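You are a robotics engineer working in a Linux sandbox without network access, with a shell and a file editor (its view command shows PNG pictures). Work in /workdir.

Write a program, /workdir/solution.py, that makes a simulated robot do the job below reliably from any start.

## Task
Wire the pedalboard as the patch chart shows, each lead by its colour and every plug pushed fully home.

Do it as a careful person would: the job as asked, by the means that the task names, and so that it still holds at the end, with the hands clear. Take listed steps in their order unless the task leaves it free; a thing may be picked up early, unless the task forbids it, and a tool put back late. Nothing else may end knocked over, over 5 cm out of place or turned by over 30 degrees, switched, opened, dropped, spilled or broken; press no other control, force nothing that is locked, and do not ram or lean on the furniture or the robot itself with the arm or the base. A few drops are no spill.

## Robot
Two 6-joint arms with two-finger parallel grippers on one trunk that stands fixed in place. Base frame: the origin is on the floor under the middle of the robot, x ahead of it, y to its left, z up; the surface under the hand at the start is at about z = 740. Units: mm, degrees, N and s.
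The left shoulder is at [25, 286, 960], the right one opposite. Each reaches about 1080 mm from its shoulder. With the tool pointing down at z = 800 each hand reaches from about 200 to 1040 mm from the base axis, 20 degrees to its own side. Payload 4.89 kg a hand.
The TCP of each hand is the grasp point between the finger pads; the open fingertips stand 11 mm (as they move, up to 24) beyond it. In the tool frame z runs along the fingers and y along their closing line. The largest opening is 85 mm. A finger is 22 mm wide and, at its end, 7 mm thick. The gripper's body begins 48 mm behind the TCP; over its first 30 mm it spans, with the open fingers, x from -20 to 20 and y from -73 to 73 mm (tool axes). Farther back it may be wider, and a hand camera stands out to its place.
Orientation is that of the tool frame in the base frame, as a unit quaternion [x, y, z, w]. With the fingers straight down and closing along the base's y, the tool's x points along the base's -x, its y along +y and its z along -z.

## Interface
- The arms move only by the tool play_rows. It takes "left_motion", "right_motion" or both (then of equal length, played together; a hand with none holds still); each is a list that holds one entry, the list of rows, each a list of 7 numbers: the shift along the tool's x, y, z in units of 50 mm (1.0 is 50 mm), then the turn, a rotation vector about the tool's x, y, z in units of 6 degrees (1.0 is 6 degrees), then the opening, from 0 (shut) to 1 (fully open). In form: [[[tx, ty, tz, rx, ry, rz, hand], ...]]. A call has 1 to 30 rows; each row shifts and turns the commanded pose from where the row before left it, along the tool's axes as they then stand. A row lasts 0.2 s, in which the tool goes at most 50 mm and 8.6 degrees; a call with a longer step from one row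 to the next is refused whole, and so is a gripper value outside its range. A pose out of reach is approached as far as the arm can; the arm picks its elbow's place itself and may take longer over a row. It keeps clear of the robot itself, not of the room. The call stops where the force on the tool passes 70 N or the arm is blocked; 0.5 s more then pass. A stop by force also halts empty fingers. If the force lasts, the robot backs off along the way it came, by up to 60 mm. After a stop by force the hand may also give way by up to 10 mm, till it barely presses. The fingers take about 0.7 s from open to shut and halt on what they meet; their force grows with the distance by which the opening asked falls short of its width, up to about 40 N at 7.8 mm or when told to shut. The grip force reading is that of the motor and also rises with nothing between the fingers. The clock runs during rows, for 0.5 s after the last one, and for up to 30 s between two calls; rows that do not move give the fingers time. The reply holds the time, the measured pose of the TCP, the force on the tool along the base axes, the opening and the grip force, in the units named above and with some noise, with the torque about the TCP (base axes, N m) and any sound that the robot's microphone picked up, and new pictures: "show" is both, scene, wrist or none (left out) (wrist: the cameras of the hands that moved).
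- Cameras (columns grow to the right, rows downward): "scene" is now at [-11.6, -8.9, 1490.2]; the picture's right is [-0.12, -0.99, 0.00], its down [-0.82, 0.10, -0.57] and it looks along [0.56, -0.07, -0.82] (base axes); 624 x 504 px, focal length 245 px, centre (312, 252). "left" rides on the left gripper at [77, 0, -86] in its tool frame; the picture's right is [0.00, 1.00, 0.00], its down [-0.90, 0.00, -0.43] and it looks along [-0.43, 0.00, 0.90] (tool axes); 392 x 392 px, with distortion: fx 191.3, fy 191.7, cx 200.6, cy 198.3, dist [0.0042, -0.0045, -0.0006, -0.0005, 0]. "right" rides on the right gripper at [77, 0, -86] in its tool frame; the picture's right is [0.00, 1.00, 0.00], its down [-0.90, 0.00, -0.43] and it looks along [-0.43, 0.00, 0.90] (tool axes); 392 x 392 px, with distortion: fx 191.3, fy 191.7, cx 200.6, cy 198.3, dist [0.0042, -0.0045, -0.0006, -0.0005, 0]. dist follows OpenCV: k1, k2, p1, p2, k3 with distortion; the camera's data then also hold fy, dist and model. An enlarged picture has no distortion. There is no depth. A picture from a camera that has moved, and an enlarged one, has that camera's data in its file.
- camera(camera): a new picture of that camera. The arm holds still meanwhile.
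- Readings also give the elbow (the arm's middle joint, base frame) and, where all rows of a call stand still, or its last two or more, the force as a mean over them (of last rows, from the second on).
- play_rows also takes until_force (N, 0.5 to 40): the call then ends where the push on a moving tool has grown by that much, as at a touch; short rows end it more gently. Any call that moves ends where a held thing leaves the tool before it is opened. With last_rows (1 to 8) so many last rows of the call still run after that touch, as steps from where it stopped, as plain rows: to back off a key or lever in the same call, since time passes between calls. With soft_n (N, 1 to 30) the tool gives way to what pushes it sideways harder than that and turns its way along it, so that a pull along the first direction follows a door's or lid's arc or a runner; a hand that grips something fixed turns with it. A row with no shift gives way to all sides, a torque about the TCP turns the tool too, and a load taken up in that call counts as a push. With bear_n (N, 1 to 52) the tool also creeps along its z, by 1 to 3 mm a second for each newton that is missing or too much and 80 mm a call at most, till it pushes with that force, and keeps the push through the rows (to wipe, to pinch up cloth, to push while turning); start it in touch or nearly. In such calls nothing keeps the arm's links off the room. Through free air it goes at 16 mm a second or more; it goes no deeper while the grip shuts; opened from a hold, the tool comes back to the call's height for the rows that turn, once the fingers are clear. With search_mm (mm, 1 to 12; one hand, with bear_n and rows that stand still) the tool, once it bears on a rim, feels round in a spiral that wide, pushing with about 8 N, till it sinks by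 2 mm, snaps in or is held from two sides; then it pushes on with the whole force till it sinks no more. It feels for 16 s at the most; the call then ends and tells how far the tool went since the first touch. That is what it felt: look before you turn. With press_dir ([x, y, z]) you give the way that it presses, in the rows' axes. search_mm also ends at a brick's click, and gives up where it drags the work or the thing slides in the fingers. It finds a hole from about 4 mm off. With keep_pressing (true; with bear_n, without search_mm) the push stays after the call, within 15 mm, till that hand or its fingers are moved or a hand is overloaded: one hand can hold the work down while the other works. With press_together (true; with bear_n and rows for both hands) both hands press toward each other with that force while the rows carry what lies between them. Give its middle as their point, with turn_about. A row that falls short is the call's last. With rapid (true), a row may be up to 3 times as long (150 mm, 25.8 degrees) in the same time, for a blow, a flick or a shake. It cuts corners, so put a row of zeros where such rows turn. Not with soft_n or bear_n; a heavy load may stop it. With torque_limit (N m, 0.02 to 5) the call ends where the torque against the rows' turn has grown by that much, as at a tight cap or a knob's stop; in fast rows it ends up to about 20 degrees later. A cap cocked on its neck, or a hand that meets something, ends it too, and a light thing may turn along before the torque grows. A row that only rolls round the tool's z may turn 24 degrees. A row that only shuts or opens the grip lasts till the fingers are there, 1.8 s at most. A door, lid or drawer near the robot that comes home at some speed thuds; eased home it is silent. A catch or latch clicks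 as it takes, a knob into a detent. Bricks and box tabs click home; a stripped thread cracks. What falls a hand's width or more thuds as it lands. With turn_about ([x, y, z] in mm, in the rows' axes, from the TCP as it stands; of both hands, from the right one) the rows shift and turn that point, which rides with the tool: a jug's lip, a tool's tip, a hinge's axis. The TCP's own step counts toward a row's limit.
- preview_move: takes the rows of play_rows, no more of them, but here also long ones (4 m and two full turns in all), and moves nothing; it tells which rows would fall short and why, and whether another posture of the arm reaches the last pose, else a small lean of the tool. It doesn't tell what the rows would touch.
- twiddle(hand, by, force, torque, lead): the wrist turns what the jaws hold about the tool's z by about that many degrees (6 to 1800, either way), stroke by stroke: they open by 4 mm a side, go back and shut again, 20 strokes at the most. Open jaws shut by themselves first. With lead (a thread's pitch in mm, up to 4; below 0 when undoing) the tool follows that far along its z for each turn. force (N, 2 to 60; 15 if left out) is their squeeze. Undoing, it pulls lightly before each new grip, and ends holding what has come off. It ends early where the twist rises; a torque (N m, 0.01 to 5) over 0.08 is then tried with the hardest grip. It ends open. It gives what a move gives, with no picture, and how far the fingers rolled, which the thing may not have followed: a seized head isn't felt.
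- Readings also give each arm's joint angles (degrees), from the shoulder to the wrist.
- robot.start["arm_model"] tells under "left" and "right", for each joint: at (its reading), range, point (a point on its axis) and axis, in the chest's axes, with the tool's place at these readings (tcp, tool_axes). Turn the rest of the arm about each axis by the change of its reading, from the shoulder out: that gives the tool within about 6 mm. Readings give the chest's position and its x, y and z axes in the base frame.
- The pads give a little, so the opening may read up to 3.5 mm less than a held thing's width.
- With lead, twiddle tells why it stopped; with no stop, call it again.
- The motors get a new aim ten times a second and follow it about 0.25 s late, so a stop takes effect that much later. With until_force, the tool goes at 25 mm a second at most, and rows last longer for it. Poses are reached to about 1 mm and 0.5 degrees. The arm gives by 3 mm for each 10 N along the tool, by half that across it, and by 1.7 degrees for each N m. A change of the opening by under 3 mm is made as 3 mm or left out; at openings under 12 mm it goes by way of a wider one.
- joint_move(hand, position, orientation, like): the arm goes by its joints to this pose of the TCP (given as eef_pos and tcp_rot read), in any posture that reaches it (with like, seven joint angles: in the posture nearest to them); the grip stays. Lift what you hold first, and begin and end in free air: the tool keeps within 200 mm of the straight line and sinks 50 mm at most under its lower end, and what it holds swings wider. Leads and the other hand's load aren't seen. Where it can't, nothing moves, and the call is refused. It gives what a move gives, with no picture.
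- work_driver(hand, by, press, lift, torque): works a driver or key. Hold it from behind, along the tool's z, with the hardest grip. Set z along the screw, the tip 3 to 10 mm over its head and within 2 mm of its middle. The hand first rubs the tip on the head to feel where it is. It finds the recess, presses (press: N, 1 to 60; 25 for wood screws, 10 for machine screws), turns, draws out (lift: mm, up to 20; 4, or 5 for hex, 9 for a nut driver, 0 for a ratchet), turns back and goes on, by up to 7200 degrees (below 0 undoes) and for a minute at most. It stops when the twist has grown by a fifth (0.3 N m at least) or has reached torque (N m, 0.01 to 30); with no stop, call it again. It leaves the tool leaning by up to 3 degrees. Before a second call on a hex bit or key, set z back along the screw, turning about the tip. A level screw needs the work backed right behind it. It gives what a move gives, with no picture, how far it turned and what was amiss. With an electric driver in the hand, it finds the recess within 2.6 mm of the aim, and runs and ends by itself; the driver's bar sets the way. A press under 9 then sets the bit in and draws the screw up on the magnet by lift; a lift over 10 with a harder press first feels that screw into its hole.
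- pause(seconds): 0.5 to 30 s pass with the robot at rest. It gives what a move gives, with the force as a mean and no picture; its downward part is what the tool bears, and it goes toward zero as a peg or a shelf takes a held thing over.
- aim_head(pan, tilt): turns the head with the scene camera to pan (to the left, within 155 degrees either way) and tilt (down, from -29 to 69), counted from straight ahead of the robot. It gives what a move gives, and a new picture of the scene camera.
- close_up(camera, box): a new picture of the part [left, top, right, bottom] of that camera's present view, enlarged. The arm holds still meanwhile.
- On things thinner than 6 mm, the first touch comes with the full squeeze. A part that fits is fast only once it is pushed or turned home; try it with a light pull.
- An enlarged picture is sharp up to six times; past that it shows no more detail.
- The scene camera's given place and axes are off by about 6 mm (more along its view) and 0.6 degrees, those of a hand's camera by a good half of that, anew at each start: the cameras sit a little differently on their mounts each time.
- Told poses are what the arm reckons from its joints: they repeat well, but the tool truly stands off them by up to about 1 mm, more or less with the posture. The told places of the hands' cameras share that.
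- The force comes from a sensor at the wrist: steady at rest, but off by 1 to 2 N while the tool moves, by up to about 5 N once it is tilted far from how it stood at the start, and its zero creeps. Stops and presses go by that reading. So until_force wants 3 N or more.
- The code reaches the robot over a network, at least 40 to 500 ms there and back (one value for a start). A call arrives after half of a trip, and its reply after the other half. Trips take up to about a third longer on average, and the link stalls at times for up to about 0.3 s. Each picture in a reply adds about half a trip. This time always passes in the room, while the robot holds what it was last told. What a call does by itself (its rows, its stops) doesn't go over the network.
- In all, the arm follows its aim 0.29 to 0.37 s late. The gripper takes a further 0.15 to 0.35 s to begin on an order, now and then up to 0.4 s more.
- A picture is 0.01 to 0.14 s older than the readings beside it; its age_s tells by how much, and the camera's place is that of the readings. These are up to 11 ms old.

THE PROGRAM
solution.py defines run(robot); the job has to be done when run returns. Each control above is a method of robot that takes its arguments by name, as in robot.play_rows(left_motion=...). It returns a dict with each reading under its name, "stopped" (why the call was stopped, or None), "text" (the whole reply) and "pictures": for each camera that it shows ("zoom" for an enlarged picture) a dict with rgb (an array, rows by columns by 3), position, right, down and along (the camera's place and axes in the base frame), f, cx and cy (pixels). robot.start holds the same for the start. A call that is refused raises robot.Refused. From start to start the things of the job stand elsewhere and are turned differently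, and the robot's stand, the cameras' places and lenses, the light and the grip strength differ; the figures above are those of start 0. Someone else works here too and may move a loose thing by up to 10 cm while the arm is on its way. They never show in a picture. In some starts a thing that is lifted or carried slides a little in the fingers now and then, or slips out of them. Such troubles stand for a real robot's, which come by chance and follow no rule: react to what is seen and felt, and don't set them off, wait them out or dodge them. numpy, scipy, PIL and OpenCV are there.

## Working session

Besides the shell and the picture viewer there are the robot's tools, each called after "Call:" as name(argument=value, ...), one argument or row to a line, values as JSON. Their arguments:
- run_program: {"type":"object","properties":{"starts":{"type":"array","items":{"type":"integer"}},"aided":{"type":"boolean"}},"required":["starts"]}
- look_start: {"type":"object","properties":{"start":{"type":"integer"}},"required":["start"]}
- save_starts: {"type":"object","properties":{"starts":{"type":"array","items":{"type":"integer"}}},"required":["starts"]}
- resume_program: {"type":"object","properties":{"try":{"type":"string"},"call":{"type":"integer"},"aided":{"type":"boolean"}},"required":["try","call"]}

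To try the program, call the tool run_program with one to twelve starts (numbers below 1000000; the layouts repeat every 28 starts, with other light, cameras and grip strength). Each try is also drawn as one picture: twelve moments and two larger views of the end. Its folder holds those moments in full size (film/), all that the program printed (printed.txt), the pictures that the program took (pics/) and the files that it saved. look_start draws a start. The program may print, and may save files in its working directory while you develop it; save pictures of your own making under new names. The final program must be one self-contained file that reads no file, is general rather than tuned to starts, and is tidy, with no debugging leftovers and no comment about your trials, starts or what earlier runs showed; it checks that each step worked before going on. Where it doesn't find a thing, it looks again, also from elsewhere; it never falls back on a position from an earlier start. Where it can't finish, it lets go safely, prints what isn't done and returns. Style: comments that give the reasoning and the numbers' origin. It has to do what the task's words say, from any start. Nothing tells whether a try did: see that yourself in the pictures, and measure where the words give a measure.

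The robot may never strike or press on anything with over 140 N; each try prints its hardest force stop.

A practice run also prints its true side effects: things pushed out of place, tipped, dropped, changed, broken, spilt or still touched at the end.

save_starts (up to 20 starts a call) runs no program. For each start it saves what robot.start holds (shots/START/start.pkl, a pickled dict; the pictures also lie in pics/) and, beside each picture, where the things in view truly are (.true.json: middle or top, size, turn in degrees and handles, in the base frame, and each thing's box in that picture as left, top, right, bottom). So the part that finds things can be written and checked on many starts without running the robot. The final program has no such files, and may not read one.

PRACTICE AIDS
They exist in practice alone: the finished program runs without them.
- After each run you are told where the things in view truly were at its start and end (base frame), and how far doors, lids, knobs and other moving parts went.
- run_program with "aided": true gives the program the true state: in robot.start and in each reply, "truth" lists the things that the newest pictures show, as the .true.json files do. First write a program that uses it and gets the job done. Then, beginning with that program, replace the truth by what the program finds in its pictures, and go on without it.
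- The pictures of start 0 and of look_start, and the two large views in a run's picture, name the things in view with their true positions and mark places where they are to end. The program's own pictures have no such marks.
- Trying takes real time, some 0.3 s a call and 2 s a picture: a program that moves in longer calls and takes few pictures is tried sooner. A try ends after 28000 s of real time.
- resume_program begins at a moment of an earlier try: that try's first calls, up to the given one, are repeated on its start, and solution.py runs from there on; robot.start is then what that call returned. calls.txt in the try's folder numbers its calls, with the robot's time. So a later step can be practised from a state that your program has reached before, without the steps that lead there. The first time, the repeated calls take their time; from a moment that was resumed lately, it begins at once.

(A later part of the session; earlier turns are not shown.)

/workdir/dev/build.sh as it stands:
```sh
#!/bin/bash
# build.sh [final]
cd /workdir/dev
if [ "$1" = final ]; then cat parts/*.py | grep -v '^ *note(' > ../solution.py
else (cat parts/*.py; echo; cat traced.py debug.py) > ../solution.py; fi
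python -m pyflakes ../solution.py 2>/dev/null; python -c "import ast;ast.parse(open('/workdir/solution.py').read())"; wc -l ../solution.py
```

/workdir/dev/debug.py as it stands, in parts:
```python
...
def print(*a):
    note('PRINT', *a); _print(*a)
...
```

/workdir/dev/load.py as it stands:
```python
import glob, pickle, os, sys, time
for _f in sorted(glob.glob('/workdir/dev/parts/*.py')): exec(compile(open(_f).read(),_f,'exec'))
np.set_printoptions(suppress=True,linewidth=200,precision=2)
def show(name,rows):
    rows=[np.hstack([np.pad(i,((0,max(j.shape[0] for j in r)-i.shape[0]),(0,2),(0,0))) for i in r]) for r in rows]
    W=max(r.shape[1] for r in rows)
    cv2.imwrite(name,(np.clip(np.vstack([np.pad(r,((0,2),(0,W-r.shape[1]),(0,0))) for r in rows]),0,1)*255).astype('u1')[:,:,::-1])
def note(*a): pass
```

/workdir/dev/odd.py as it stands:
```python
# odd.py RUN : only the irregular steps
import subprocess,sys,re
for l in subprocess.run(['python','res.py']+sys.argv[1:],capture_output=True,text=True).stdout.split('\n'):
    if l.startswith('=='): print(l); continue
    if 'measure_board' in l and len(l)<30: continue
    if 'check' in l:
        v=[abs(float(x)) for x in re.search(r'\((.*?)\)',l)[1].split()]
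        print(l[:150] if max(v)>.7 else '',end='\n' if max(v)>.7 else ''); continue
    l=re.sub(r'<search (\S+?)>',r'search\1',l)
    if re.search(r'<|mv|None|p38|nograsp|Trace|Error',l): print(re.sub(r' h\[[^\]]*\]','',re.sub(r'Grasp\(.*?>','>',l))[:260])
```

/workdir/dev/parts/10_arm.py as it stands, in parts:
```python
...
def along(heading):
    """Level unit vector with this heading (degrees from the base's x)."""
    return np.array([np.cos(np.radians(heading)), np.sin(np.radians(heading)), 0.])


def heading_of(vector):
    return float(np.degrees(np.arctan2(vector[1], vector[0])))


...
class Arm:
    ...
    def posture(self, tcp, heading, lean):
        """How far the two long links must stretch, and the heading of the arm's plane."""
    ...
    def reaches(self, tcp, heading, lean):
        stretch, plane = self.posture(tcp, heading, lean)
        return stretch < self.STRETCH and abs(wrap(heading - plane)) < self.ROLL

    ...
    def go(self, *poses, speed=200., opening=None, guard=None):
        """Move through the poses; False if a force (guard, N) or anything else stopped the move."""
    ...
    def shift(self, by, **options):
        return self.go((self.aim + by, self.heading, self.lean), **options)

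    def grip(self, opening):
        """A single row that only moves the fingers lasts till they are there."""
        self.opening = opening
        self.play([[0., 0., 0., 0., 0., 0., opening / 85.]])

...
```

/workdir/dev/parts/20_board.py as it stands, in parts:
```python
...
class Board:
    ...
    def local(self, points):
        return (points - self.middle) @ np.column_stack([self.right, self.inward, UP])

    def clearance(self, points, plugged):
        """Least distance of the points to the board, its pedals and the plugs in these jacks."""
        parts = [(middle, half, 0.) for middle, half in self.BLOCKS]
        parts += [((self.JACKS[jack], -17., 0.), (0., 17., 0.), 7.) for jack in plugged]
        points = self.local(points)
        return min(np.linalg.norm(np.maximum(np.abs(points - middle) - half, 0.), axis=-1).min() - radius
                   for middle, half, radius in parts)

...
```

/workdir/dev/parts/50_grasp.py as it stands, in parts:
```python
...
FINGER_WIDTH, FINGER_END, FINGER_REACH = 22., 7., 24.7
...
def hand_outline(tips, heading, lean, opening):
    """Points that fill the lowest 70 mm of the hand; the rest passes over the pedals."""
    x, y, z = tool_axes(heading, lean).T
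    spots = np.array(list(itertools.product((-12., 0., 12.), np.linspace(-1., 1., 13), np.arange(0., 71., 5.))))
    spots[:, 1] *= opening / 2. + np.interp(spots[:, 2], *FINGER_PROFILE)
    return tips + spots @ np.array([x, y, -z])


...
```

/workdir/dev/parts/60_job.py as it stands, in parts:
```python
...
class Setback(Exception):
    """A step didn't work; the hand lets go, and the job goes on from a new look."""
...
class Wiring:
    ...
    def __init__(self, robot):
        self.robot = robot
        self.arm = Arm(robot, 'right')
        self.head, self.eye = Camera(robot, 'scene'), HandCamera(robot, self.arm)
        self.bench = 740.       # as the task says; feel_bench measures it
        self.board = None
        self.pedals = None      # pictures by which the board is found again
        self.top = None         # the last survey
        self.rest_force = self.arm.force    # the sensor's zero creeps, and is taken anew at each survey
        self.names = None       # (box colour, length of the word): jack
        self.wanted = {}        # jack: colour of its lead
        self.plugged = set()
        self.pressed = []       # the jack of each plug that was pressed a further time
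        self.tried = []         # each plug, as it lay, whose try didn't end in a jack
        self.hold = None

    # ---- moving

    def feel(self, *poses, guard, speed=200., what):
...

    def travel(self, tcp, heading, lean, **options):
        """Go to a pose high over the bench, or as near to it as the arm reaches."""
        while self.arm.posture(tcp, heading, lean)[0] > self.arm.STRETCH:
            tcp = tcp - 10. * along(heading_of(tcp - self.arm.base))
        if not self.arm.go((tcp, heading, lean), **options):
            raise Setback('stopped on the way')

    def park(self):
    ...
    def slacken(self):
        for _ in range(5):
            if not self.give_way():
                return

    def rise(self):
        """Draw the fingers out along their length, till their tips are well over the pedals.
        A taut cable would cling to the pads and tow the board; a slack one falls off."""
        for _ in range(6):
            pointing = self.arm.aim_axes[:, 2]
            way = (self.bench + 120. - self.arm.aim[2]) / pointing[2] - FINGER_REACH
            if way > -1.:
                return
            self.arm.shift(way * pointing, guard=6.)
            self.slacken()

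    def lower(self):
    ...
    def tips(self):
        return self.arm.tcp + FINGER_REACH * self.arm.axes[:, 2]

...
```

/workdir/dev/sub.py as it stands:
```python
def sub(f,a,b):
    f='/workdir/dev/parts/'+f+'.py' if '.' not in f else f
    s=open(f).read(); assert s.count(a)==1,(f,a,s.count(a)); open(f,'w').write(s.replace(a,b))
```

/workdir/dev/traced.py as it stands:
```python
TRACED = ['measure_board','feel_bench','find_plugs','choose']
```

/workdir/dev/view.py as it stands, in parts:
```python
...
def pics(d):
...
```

View /workdir/dev/t.png

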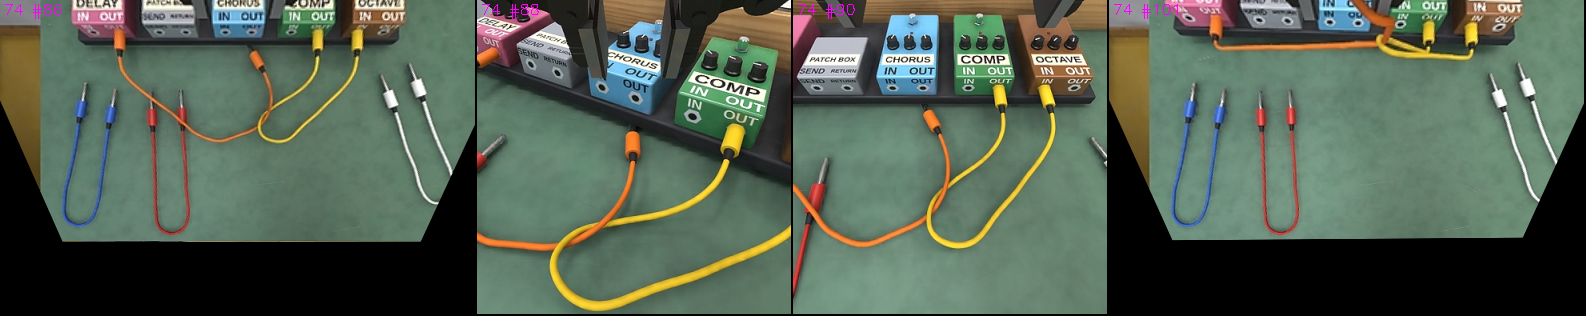

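```bash
cd /workdir/dev; cat > t.py <<'E'
exec(open("view.py").read().split("if __name__")[0])
for i,w,v,b,bench,plugged,e in pics('/workdir/runs/017_start74'):
    if i==101:
        cv2.imwrite('t.png',cv2.resize((v.rgb[::-1,::-1,::-1]*255).astype('u1'),None,fx=2.3,fy=2.3,interpolation=cv2.INTER_CUBIC))
        print([(t['name'],b.local(np.array(t['centre'])).round()) for t in e['reply']['truth']])
E
timeout 100 python t.py; ls ../runs/017_start74/ ../runs/017_start74/film; sed -n 95,104p ../runs/017_start74/calls.txt | cut -c1-200
```

```text
[('red patch lead', array([-109., -226.,  -41.])), ('red patch plug', array([-137., -107.,  -37.])), ('red patch plug', array([ -90., -105.,  -37.])), ('yellow patch lead', array([ 84., -67.,  89.])), ('yellow patch plug', array([109.,  -3.,  22.])), ('yellow patch plug', array([166.,  -5.,  22.])), ('blue patch lead', array([-248., -216.,  -41.])), ('blue patch plug', array([-249.,  -95.,  -37.])), ('blue patch plug', array([-202., -103.,  -37.])), ('white patch lead', array([ 306., -178.,  -41.])), ('white patch plug', array([240., -76., -37.])), ('white patch plug', array([284., -59., -37.])), ('orange patch lead', array([-45., -73., 122.])), ('orange patch plug', array([-175.,    4.,   22.])), ('orange patch plug', array([-22., -66., 222.])), ('pedalboard', array([-2., 73.,  6.]))]
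../runs/017_start74/:
calls.txt
film
film.png
log.pkl
log.txt
pics
printed.txt
solution.py
start.pkl

../runs/017_start74/film:
00_0s.png
01_13s.png
02_33s.png
03_59s.png
04_80s.png
05_101s.png
06_132s.png
07_158s.png
08_192s.png
09_234s.png
10_239s.png
11_245s.png
95 213.7 s play_rows
96 218.4 s play_rows
97 220.3 s play_rows
98 221.9 s play_rows
99 227.6 s play_rows
100 229.3 s play_rows
101 229.6 s close_up
102 233.9 s play_rows
103 235.2 s aim_head
104 235.7 s close_up
```

View /workdir/dev/t.png

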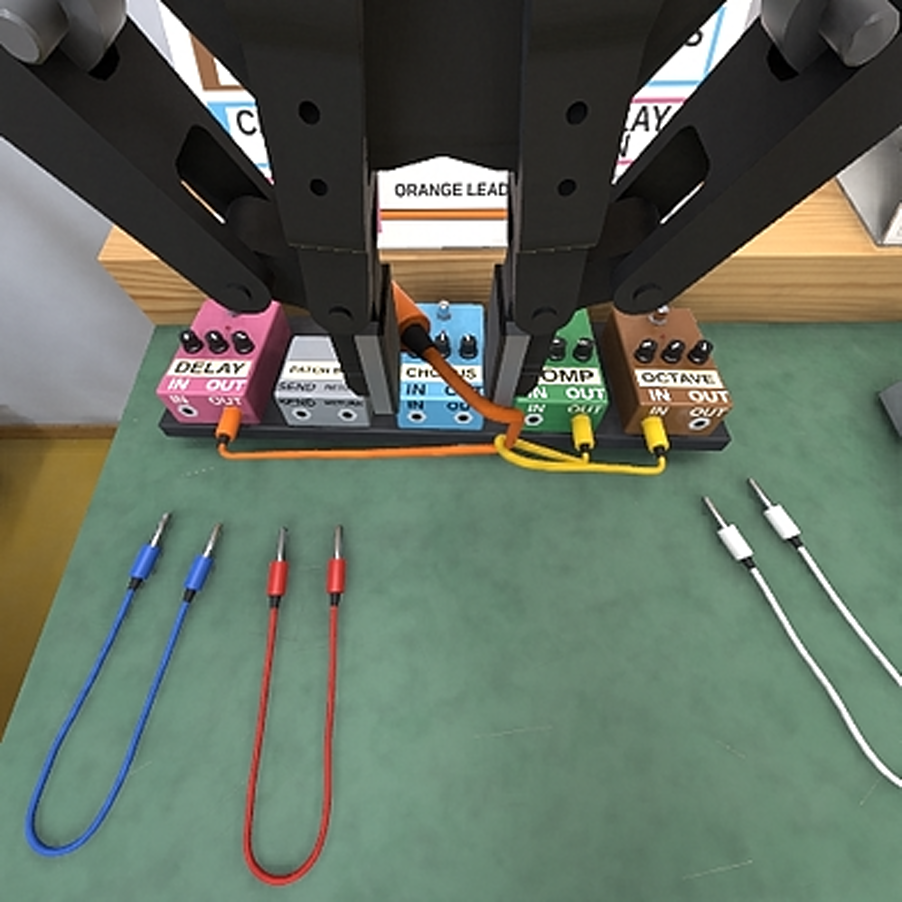

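```bash
cd /workdir/dev; cat > ../solution.py <<'E'
import numpy as np, cv2
def run(robot):
    ims=[]
    def look(tag):
        r=robot.camera(camera='right'); im=r['pictures']['right']['rgb'][::-1,::-1,::-1].copy(); cv2.putText(im,tag,(3,380),0,.6,(255,0,255),2); ims.append(im)
        print(tag,[(np.round(t['centre']).tolist()) for t in r.get('truth',[]) if 'orange' in t['name']])
    def play(rows,**k):
        r=robot.play_rows(right_motion=[rows],**k); print(r['right_eef_pos'],r['right_wrist_force'],r['right_finger_gap'])
    look('released')
    play([[0,0,-0.5,0,0,0,25/85]]*2); look('up50')
    play([[0,0,-0.7,0,0,0,25/85]]*2); look('up120')
    play([[0,0,0,0,0,0,50/85]]); look('50')
    play([[0,0,0,0,0,0,1.]]); look('85')
    play([[0,0,-0.5,0,0,0,1.]]*2); look('up170')
    cv2.imwrite('x.png',np.vstack([np.hstack(ims[:3]),np.hstack(ims[3:])]))
E
```

```text
(no output)
```

Call:
resume_program(
  try="017_start74",
  call=98,
  aided=true,
)

```text
start 74: the program ran to its end; ended at 232 s after 11 calls; force stops 0; side effects: none; picture: runs/018_start74/film.png
truly, at the start (base frame, mm): red patch lead middle [571.0, 27.0, 743.0]; red patch plug middle [635.0, 131.0, 747.0], turned -43.0 degrees; red patch plug middle [670.0, 99.0, 747.0], turned -43.0 degrees; yellow patch lead middle [716.0, -86.0, 744.0]; yellow patch plug middle [806.0, -4.0, 747.0], turned -60.0 degrees; yellow patch plug middle [830.0, -47.0, 747.0], turned -61.0 degrees; blue patch lead middle [480.0, 133.0, 743.0]; blue patch plug middle [565.0, 219.0, 747.0], turned -56.0 degrees; blue patch plug middle [592.0, 180.0, 747.0], turned -56.0 degrees; white patch lead middle [897.0, -234.0, 743.0]; white patch plug middle [923.0, -115.0, 747.0], turned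 -24.0 degrees; white patch plug middle [966.0, -134.0, 747.0], turned -24.0 degrees; orange patch lead middle [653.0, -76.0, 744.0]; orange patch plug middle [701.0, 37.0, 747.0], turned -34.0 degrees; orange patch plug middle [740.0, 6.0, 747.0], turned -33.0 degrees; pedalboard middle [859.0, 161.0, 780.0], turned -45.0 degrees
truly, at the end (base frame, mm): red patch lead middle [571.0, 27.0, 743.0]; red patch plug middle [635.0, 131.0, 747.0], turned -43.0 degrees; red patch plug middle [670.0, 99.0, 747.0], turned -43.0 degrees; yellow patch lead middle [808.0, -45.0, 765.0]; yellow patch plug middle [887.0, 27.0, 784.0], turned -45.0 degrees; yellow patch plug middle [927.0, -13.0, 784.0], turned -45.0 degrees; blue patch lead middle [480.0, 133.0, 743.0]; blue patch plug middle [565.0, 219.0, 747.0], turned -56.0 degrees; blue patch plug middle [592.0, 180.0, 747.0], turned -56.0 degrees; white patch lead middle [897.0, -234.0, 743.0]; white patch plug middle [923.0, -115.0, 747.0], turned -24.0 degrees; white patch plug middle [966.0, -134.0, 747.0], turned -24.0 degrees; orange patch lead middle [677.0, 59.0, 756.0]; orange patch plug middle [686.0, 228.0, 784.0], turned -45.0 degrees; orange patch plug middle [812.0, -8.0, 749.0], turned -74.0 degrees; pedalboard middle [859.0, 161.0, 780.0], turned -45.0 degrees
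released [[667.0, 60.0, 756.0], [685.0, 228.0, 784.0], [755.0, 41.0, 747.0]]
[727.2, 6.7, 815.9] [0.3, 0.3, -0.8] 25.2
up50 [[667.0, 58.0, 780.0], [685.0, 228.0, 784.0], [750.0, 25.0, 766.0]]
[727.3, 6.7, 885.3] [0.9, 0.1, -1.0] 25.2
up120 [[687.0, 62.0, 804.0], [685.0, 228.0, 784.0], [735.0, 46.0, 872.0]]
[727.2, 7.0, 885.6] [-0.1, 0.1, -0.3] 50.0
50 [[677.0, 59.0, 756.0], [686.0, 228.0, 784.0], [812.0, -8.0, 749.0]]
[727.2, 7.0, 885.5] [0.0, 0.0, -0.4] 85.1
85 [[677.0, 59.0, 756.0], [686.0, 228.0, 784.0], [812.0, -8.0, 749.0]]
[726.9, 7.0, 935.7] [0.0, 0.1, -0.1] 85.1
up170 [[677.0, 59.0, 756.0], [686.0, 228.0, 784.0], [812.0, -8.0, 749.0]]
```

View /workdir/runs/018_start74/x.png

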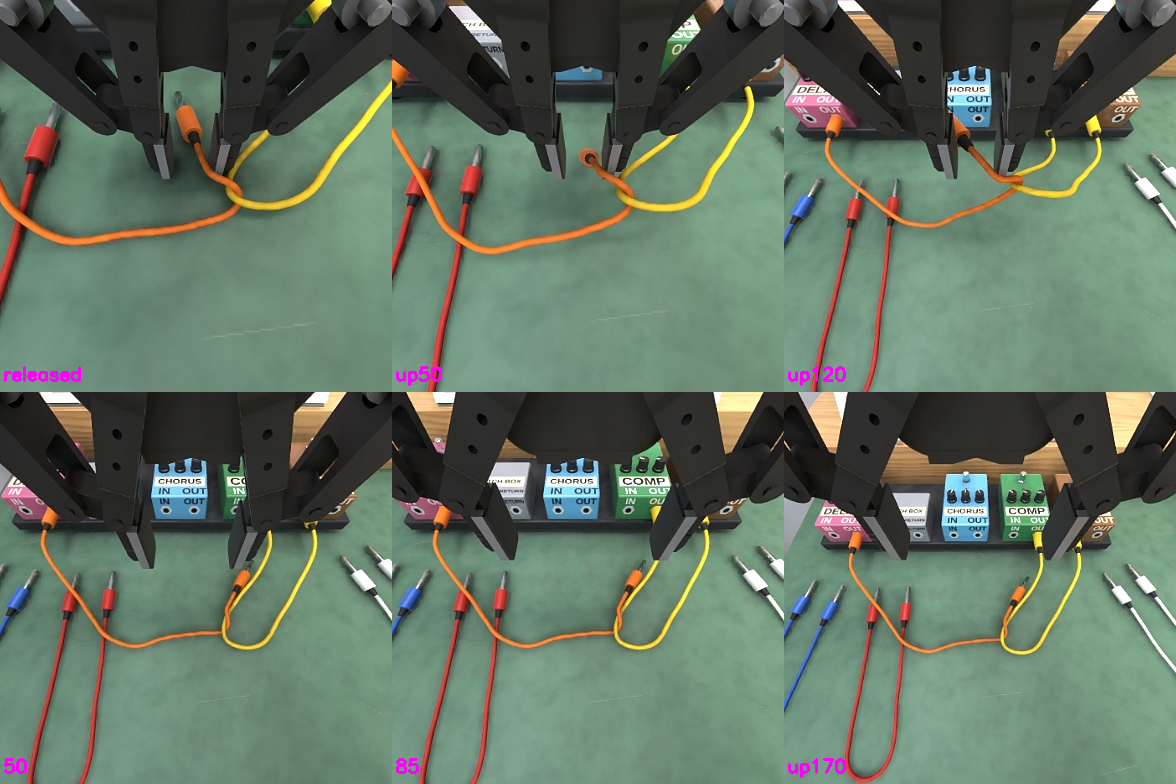

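```bash
cd /workdir/dev; cat story.py | head -30; timeout 100 python story.py 017_74:20:90 017_65:20:125 017_68:120:215
```

```text
# story.py RUN_START[:lo:hi] ... : the survey before each choice
exec(open("view.py").read().split("if __name__")[0])
import re
rows=[]
for spec in sys.argv[1:]:
    d,*rng=spec.split(':'); d='/workdir/runs/'+d.replace('_','_start'); lo,hi=(map(int,rng) if rng else (0,9999))
    T=open(d+'/log.txt').read(); C=[(int(n),c,j) for n,c,j in re.findall(r'#(\d+) choose -> \((\w+)@.* (\d)\)',T)]+[(9999,'end','')]
    S=[(i,v,b) for i,w,v,b,bench,plugged,e in pics(d) if w[1:3]==['look_down','survey']]
    out=[]
    for n,c,j in C:
        i,v,b=[s for s in S if s[0]<=n][-1]
        if lo<=i<=hi: out.append(label(v.sample(grid(b.at(0,0,-37),b.right,-b.inward,np.arange(-330,330,2.),np.arange(-50,320,2.))),'%s #%d %s %s'%(d.split('start')[-1],i,c,j)))
    rows+=[out[i:i+6] for i in range(0,len(out),6)]
show('/workdir/dev/t.png',rows)
```

View /workdir/dev/t.png

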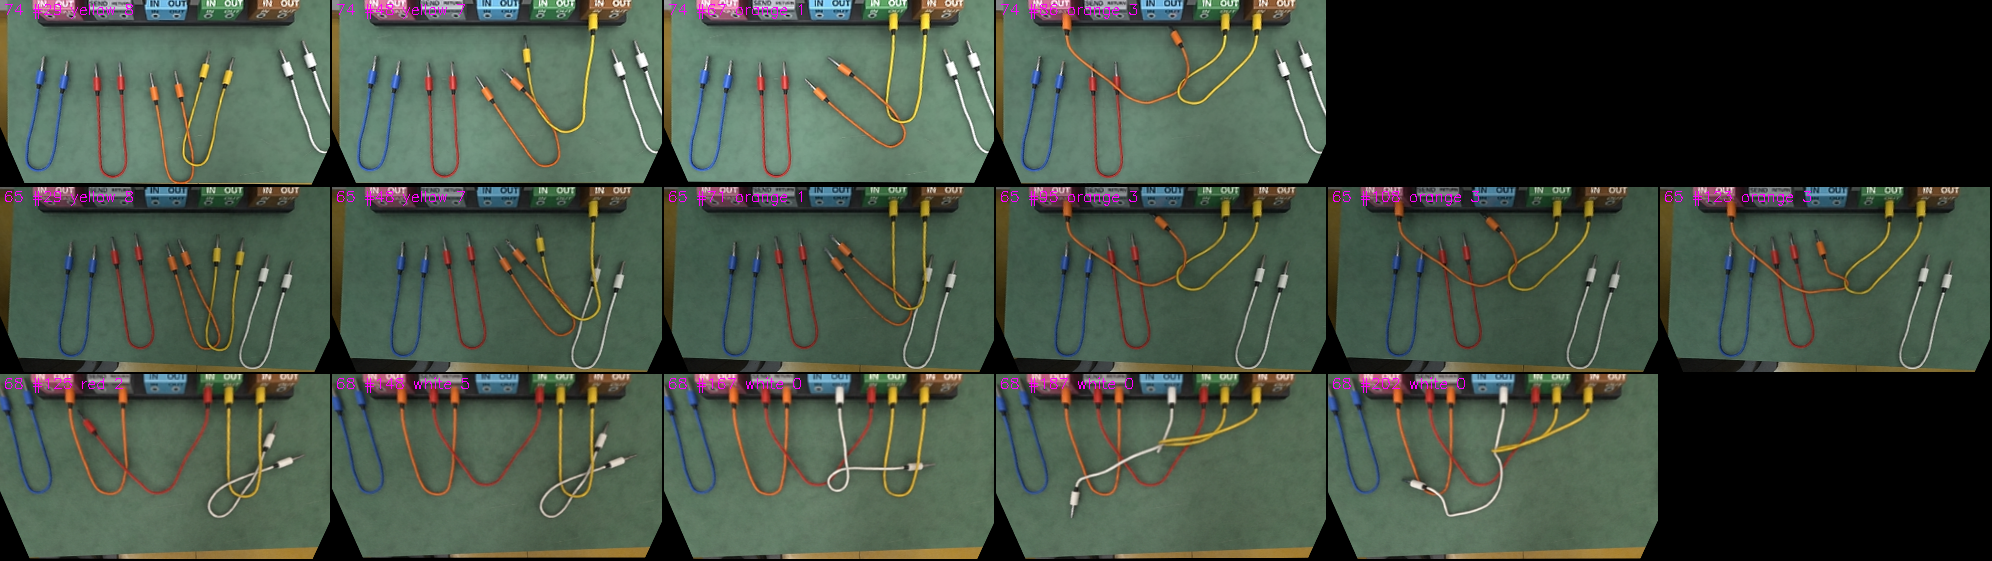

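```bash
cd /workdir/dev; cat > e2.py <<'E'
from sub import sub
sub('60_job', '''    def travel(self, tcp, heading, lean, **options):
        """Go to a pose high over the bench, or as near to it as the arm reaches."""
        while self.arm.posture(tcp, heading, lean)[0] > self.arm.STRETCH:
            tcp = tcp - 10. * along(heading_of(tcp - self.arm.base))
        if not self.arm.go((tcp, heading, lean), **options):
            raise Setback('stopped on the way')
''', '''    def travel(self, tcp, heading, lean, opening=None):
        """Go with an empty hand to a pose high over the bench, or as near to it as the arm reaches."""
        arm = self.arm
        while arm.posture(tcp, heading, lean)[0] > arm.STRETCH:
            tcp = tcp - 10. * along(heading_of(tcp - arm.base))
        start = arm.aim, arm.heading, arm.lean
        # Once a lead is in a jack, a cable caught on the hand would tow the board.
        if arm.go((tcp, heading, lean), opening=opening, guard=8. if self.plugged else None):
            return
        arm.go(start, guard=20.)
        arm.grip(85.)
        # Each such stop may shift the board by 7 mm.
        self.catches += 1
        raise (Setback if self.catches < 5 else Stuck)('the hand caught on something')
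''')
sub('60_job', '''        self.hold = None

    # ---- moving
''', '''        self.catches = 0        # how often the empty hand was stopped on its way
        self.hold = None

    # ---- moving
''')
sub('60_job', '''    def rise(self):
        """Draw the fingers out along their length, till their tips are well over the pedals.
        A taut cable would cling to the pads and tow the board; a slack one falls off."""
        for _ in range(6):
            pointing = self.arm.aim_axes[:, 2]
            way = (self.bench + 120. - self.arm.aim[2]) / pointing[2] - FINGER_REACH
            if way > -1.:
                return
            self.arm.shift(way * pointing, guard=6.)
            self.slacken()
''', '''    def draw_out(self, height):
        """Draw the fingers out along their length, till their tips are this high over the bench.
        A taut cable would cling to the pads and tow the board; a slack one falls off."""
        for _ in range(6):
            pointing = self.arm.aim_axes[:, 2]
            way = (self.bench + height - self.arm.aim[2]) / pointing[2] - FINGER_REACH
            if way > -1.:
                return
            self.arm.shift(way * pointing, guard=6.)
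            self.slacken()

    def rise(self):
        """Lift the hand over the lying plugs, and then well over the pedals. A springy cable can
        wedge itself across both fingers, so at each height they open wide if there is room."""
        arm = self.arm
        for height in (20., 120.):
            if self.tips()[2] < self.bench + height - 2.:
                self.draw_out(height)
                if self.board.clearance(hand_outline(self.tips(), arm.heading, arm.lean, 60.), self.plugged) > 4.:
                    arm.grip(60.)
''')
E
python e2.py; grep -n "travel(" parts/60_job.py | cut -c1-170; cat resume.py
```

```text
68:    def travel(self, tcp, heading, lean, opening=None):
85:        self.travel(np.array([400., -430., 1080.]), 0., 0.)
150:        self.travel(*self.eye.pose_at(target + distance * back, heading, lean))
160:            self.travel(self.board.at(0., -180., 260.), self.board.heading, 0., opening=85.)
192:        self.travel(*self.eye.pose_at(self.board.at(*viewpoint), self.board.heading, 0.), opening=24.)
213:        self.travel(*tool_pose(spot + 100. * UP, self.board.heading, 0.), opening=14.)
342:        self.travel(*self.eye.pose_at(middle + 290. * UP - 100. * board.inward, board.heading, 15.), opening=85.)
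348:        self.travel(tcp - 150. * tool_axes(heading, lean)[:, 2], heading, lean, opening=24.)
371:            self.travel(*pose(grasp.aside, 85.), opening=grasp.opening)
374:            self.travel(*pose(grasp.entry, 85.), opening=0.)
541:        self.travel(*tool_pose(tips_on(plug, lean) + 70. * UP, plug.heading, lean), opening=24.)
562:        self.travel(*self.eye.pose_at(self.board.at(0., -130., 280.), self.board.heading, 0.), opening=85.)
# resume.py RUN_START CALL [steps] : debug build that takes up the state of a try after a survey's move (CALL = that play_rows)
exec(open("view.py").read().split("if __name__")[0])
import base64, zlib
d='/workdir/runs/'+sys.argv[1].replace('_','_start'); n=int(sys.argv[2]); steps=int(sys.argv[3]) if sys.argv[3:] else 30
p=d+'/start.pkl'; start=pickle.load(open(p if os.path.exists(p) else '/workdir/shots/%s/start.pkl'%d.split('start')[-1],'rb'))
start.pop('truth',None)
for q in start['pictures'].values(): q['rgb']=np.zeros_like(q['rgb'])
S=[x for x in pics(d) if x[1][1:3]==['look_down','survey']]
i,w,v,b,bench,plugged,e=S[0]; pedals=b.end_pedals(v)
mid,hd,mount,bench,plugged=pickle.load(open(d+'/log.pkl','rb'))[n-1]['state']
blob=base64.b64encode(zlib.compress(pickle.dumps((start,pedals,mid,hd,mount,bench,plugged)))).decode()
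os.system('./build.sh')
open('../solution.py','a').write('''
import base64, zlib
_start, _ped, _mid, _hd, _mount, _bench, _plugged = _pk.loads(zlib.decompress(base64.b64decode(%r)))
_init = Wiring.__init__
def _resumed(self, robot):
    now, robot.start = robot.start, _start
    _init(self, robot)
    self.arm.reply = now; self.arm.opening = self.arm.gap; self.arm.take_measured(); self.rest_force = self.arm.force
    self.board, self.eye.mount, self.bench, self.plugged, self.pedals, self.names = Board(_mid, _hd), _mount, _bench, set(_plugged), _ped, True
    self.wanted = {2:'red',6:'red',7:'yellow',8:'yellow',9:'blue',4:'blue',5:'white',0:'white',1:'orange',3:'orange'}
    self.head.whole = View(robot.aim_head(pan=3., tilt=40.)['pictures']['scene'])
    robot.start = {**_start, **{k: v for k, v in now.items() if k != 'pictures'}}
Wiring.__init__ = _resumed; Wiring.STEPS = %d
''' % (blob, steps))
```

```bash
cd /workdir/dev; sed -n 84,87p ../runs/017_start74/calls.txt; timeout 200 python resume.py 017_74 85 30
```

```text
84 191.6 s play_rows
85 194.0 s play_rows
86 194.3 s close_up
87 197.1 s play_rows
1529 ../solution.py
```

Call:
resume_program(
  try="017_start74",
  call=85,
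  aided=true,
)

```text
start 74: the program ran to its end; ended at 906 s after 224 calls; force stops 0; side effects: none; picture: runs/019_start74/film.png
truly, at the start (base frame, mm): red patch lead middle [571.0, 27.0, 743.0]; red patch plug middle [635.0, 131.0, 747.0], turned -43.0 degrees; red patch plug middle [670.0, 99.0, 747.0], turned -43.0 degrees; yellow patch lead middle [716.0, -86.0, 744.0]; yellow patch plug middle [806.0, -4.0, 747.0], turned -60.0 degrees; yellow patch plug middle [830.0, -47.0, 747.0], turned -61.0 degrees; blue patch lead middle [480.0, 133.0, 743.0]; blue patch plug middle [565.0, 219.0, 747.0], turned -56.0 degrees; blue patch plug middle [592.0, 180.0, 747.0], turned -56.0 degrees; white patch lead middle [897.0, -234.0, 743.0]; white patch plug middle [923.0, -115.0, 747.0], turned -24.0 degrees; white patch plug middle [966.0, -134.0, 747.0], turned -24.0 degrees; orange patch lead middle [653.0, -76.0, 744.0]; orange patch plug middle [701.0, 37.0, 747.0], turned -34.0 degrees; orange patch plug middle [740.0, 6.0, 747.0], turned -33.0 degrees; pedalboard middle [859.0, 161.0, 780.0], turned -45.0 degrees
truly, at the end (base frame, mm): red patch lead middle [712.0, 57.0, 764.0]; red patch plug middle [726.0, 188.0, 784.0], turned -45.0 degrees; red patch plug middle [860.0, 54.0, 784.0], turned -45.0 degrees; yellow patch lead middle [813.0, -1.0, 765.0]; yellow patch plug middle [887.0, 27.0, 784.0], turned -45.0 degrees; yellow patch plug middle [927.0, -13.0, 784.0], turned -46.0 degrees; blue patch lead middle [814.0, -20.0, 775.0]; blue patch plug middle [954.0, -40.0, 784.0], turned -45.0 degrees; blue patch plug middle [793.0, 121.0, 784.0], turned -45.0 degrees; white patch lead middle [677.0, 109.0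, 782.0]; white patch plug middle [820.0, 95.0, 784.0], turned -45.0 degrees; white patch plug middle [659.0, 256.0, 784.0], turned -45.0 degrees; orange patch lead middle [707.0, 98.0, 769.0]; orange patch plug middle [686.0, 228.0, 784.0], turned -44.0 degrees; orange patch plug middle [753.0, 161.0, 784.0], turned -45.0 degrees; pedalboard middle [860.0, 161.0, 780.0], turned -45.0 degrees
Setback: stopped beside the plug.
All leads are plugged as the chart shows, and seen fully home.
```

```bash
cd /workdir/dev; timeout 100 python odd.py 019 | cut -c1-300; ./build.sh
```

```text
== 019_start74
#4 orange@[ 30. -24.]/27/0.95 3 | nograsp <drag orange@[ 28. -23.]/27/1.11 39.0 >
#46 red@[ -89. -115.]/3/1.08 6 | L5 r5.0 E <!! stopped beside the plug.>
#80 red@[-52. -47.]/-14/0.93 6 | nograsp <drag red@[-52. -47.]/-14/1.12 39.0 > <give way -2.1 2.8>
#98 red@[-37. -55.]/-30/1.10 6 | nograsp <drag red@[-36. -53.]/-30/1.15 49.0 > <give way 0.8 3.0>
#116 red@[-39. -64.]/-31/1.15 6 | L20 r5.0 E cov <snag> j(-0.2,0.9) p33S d28.5 F16.8
1529 ../solution.py
```

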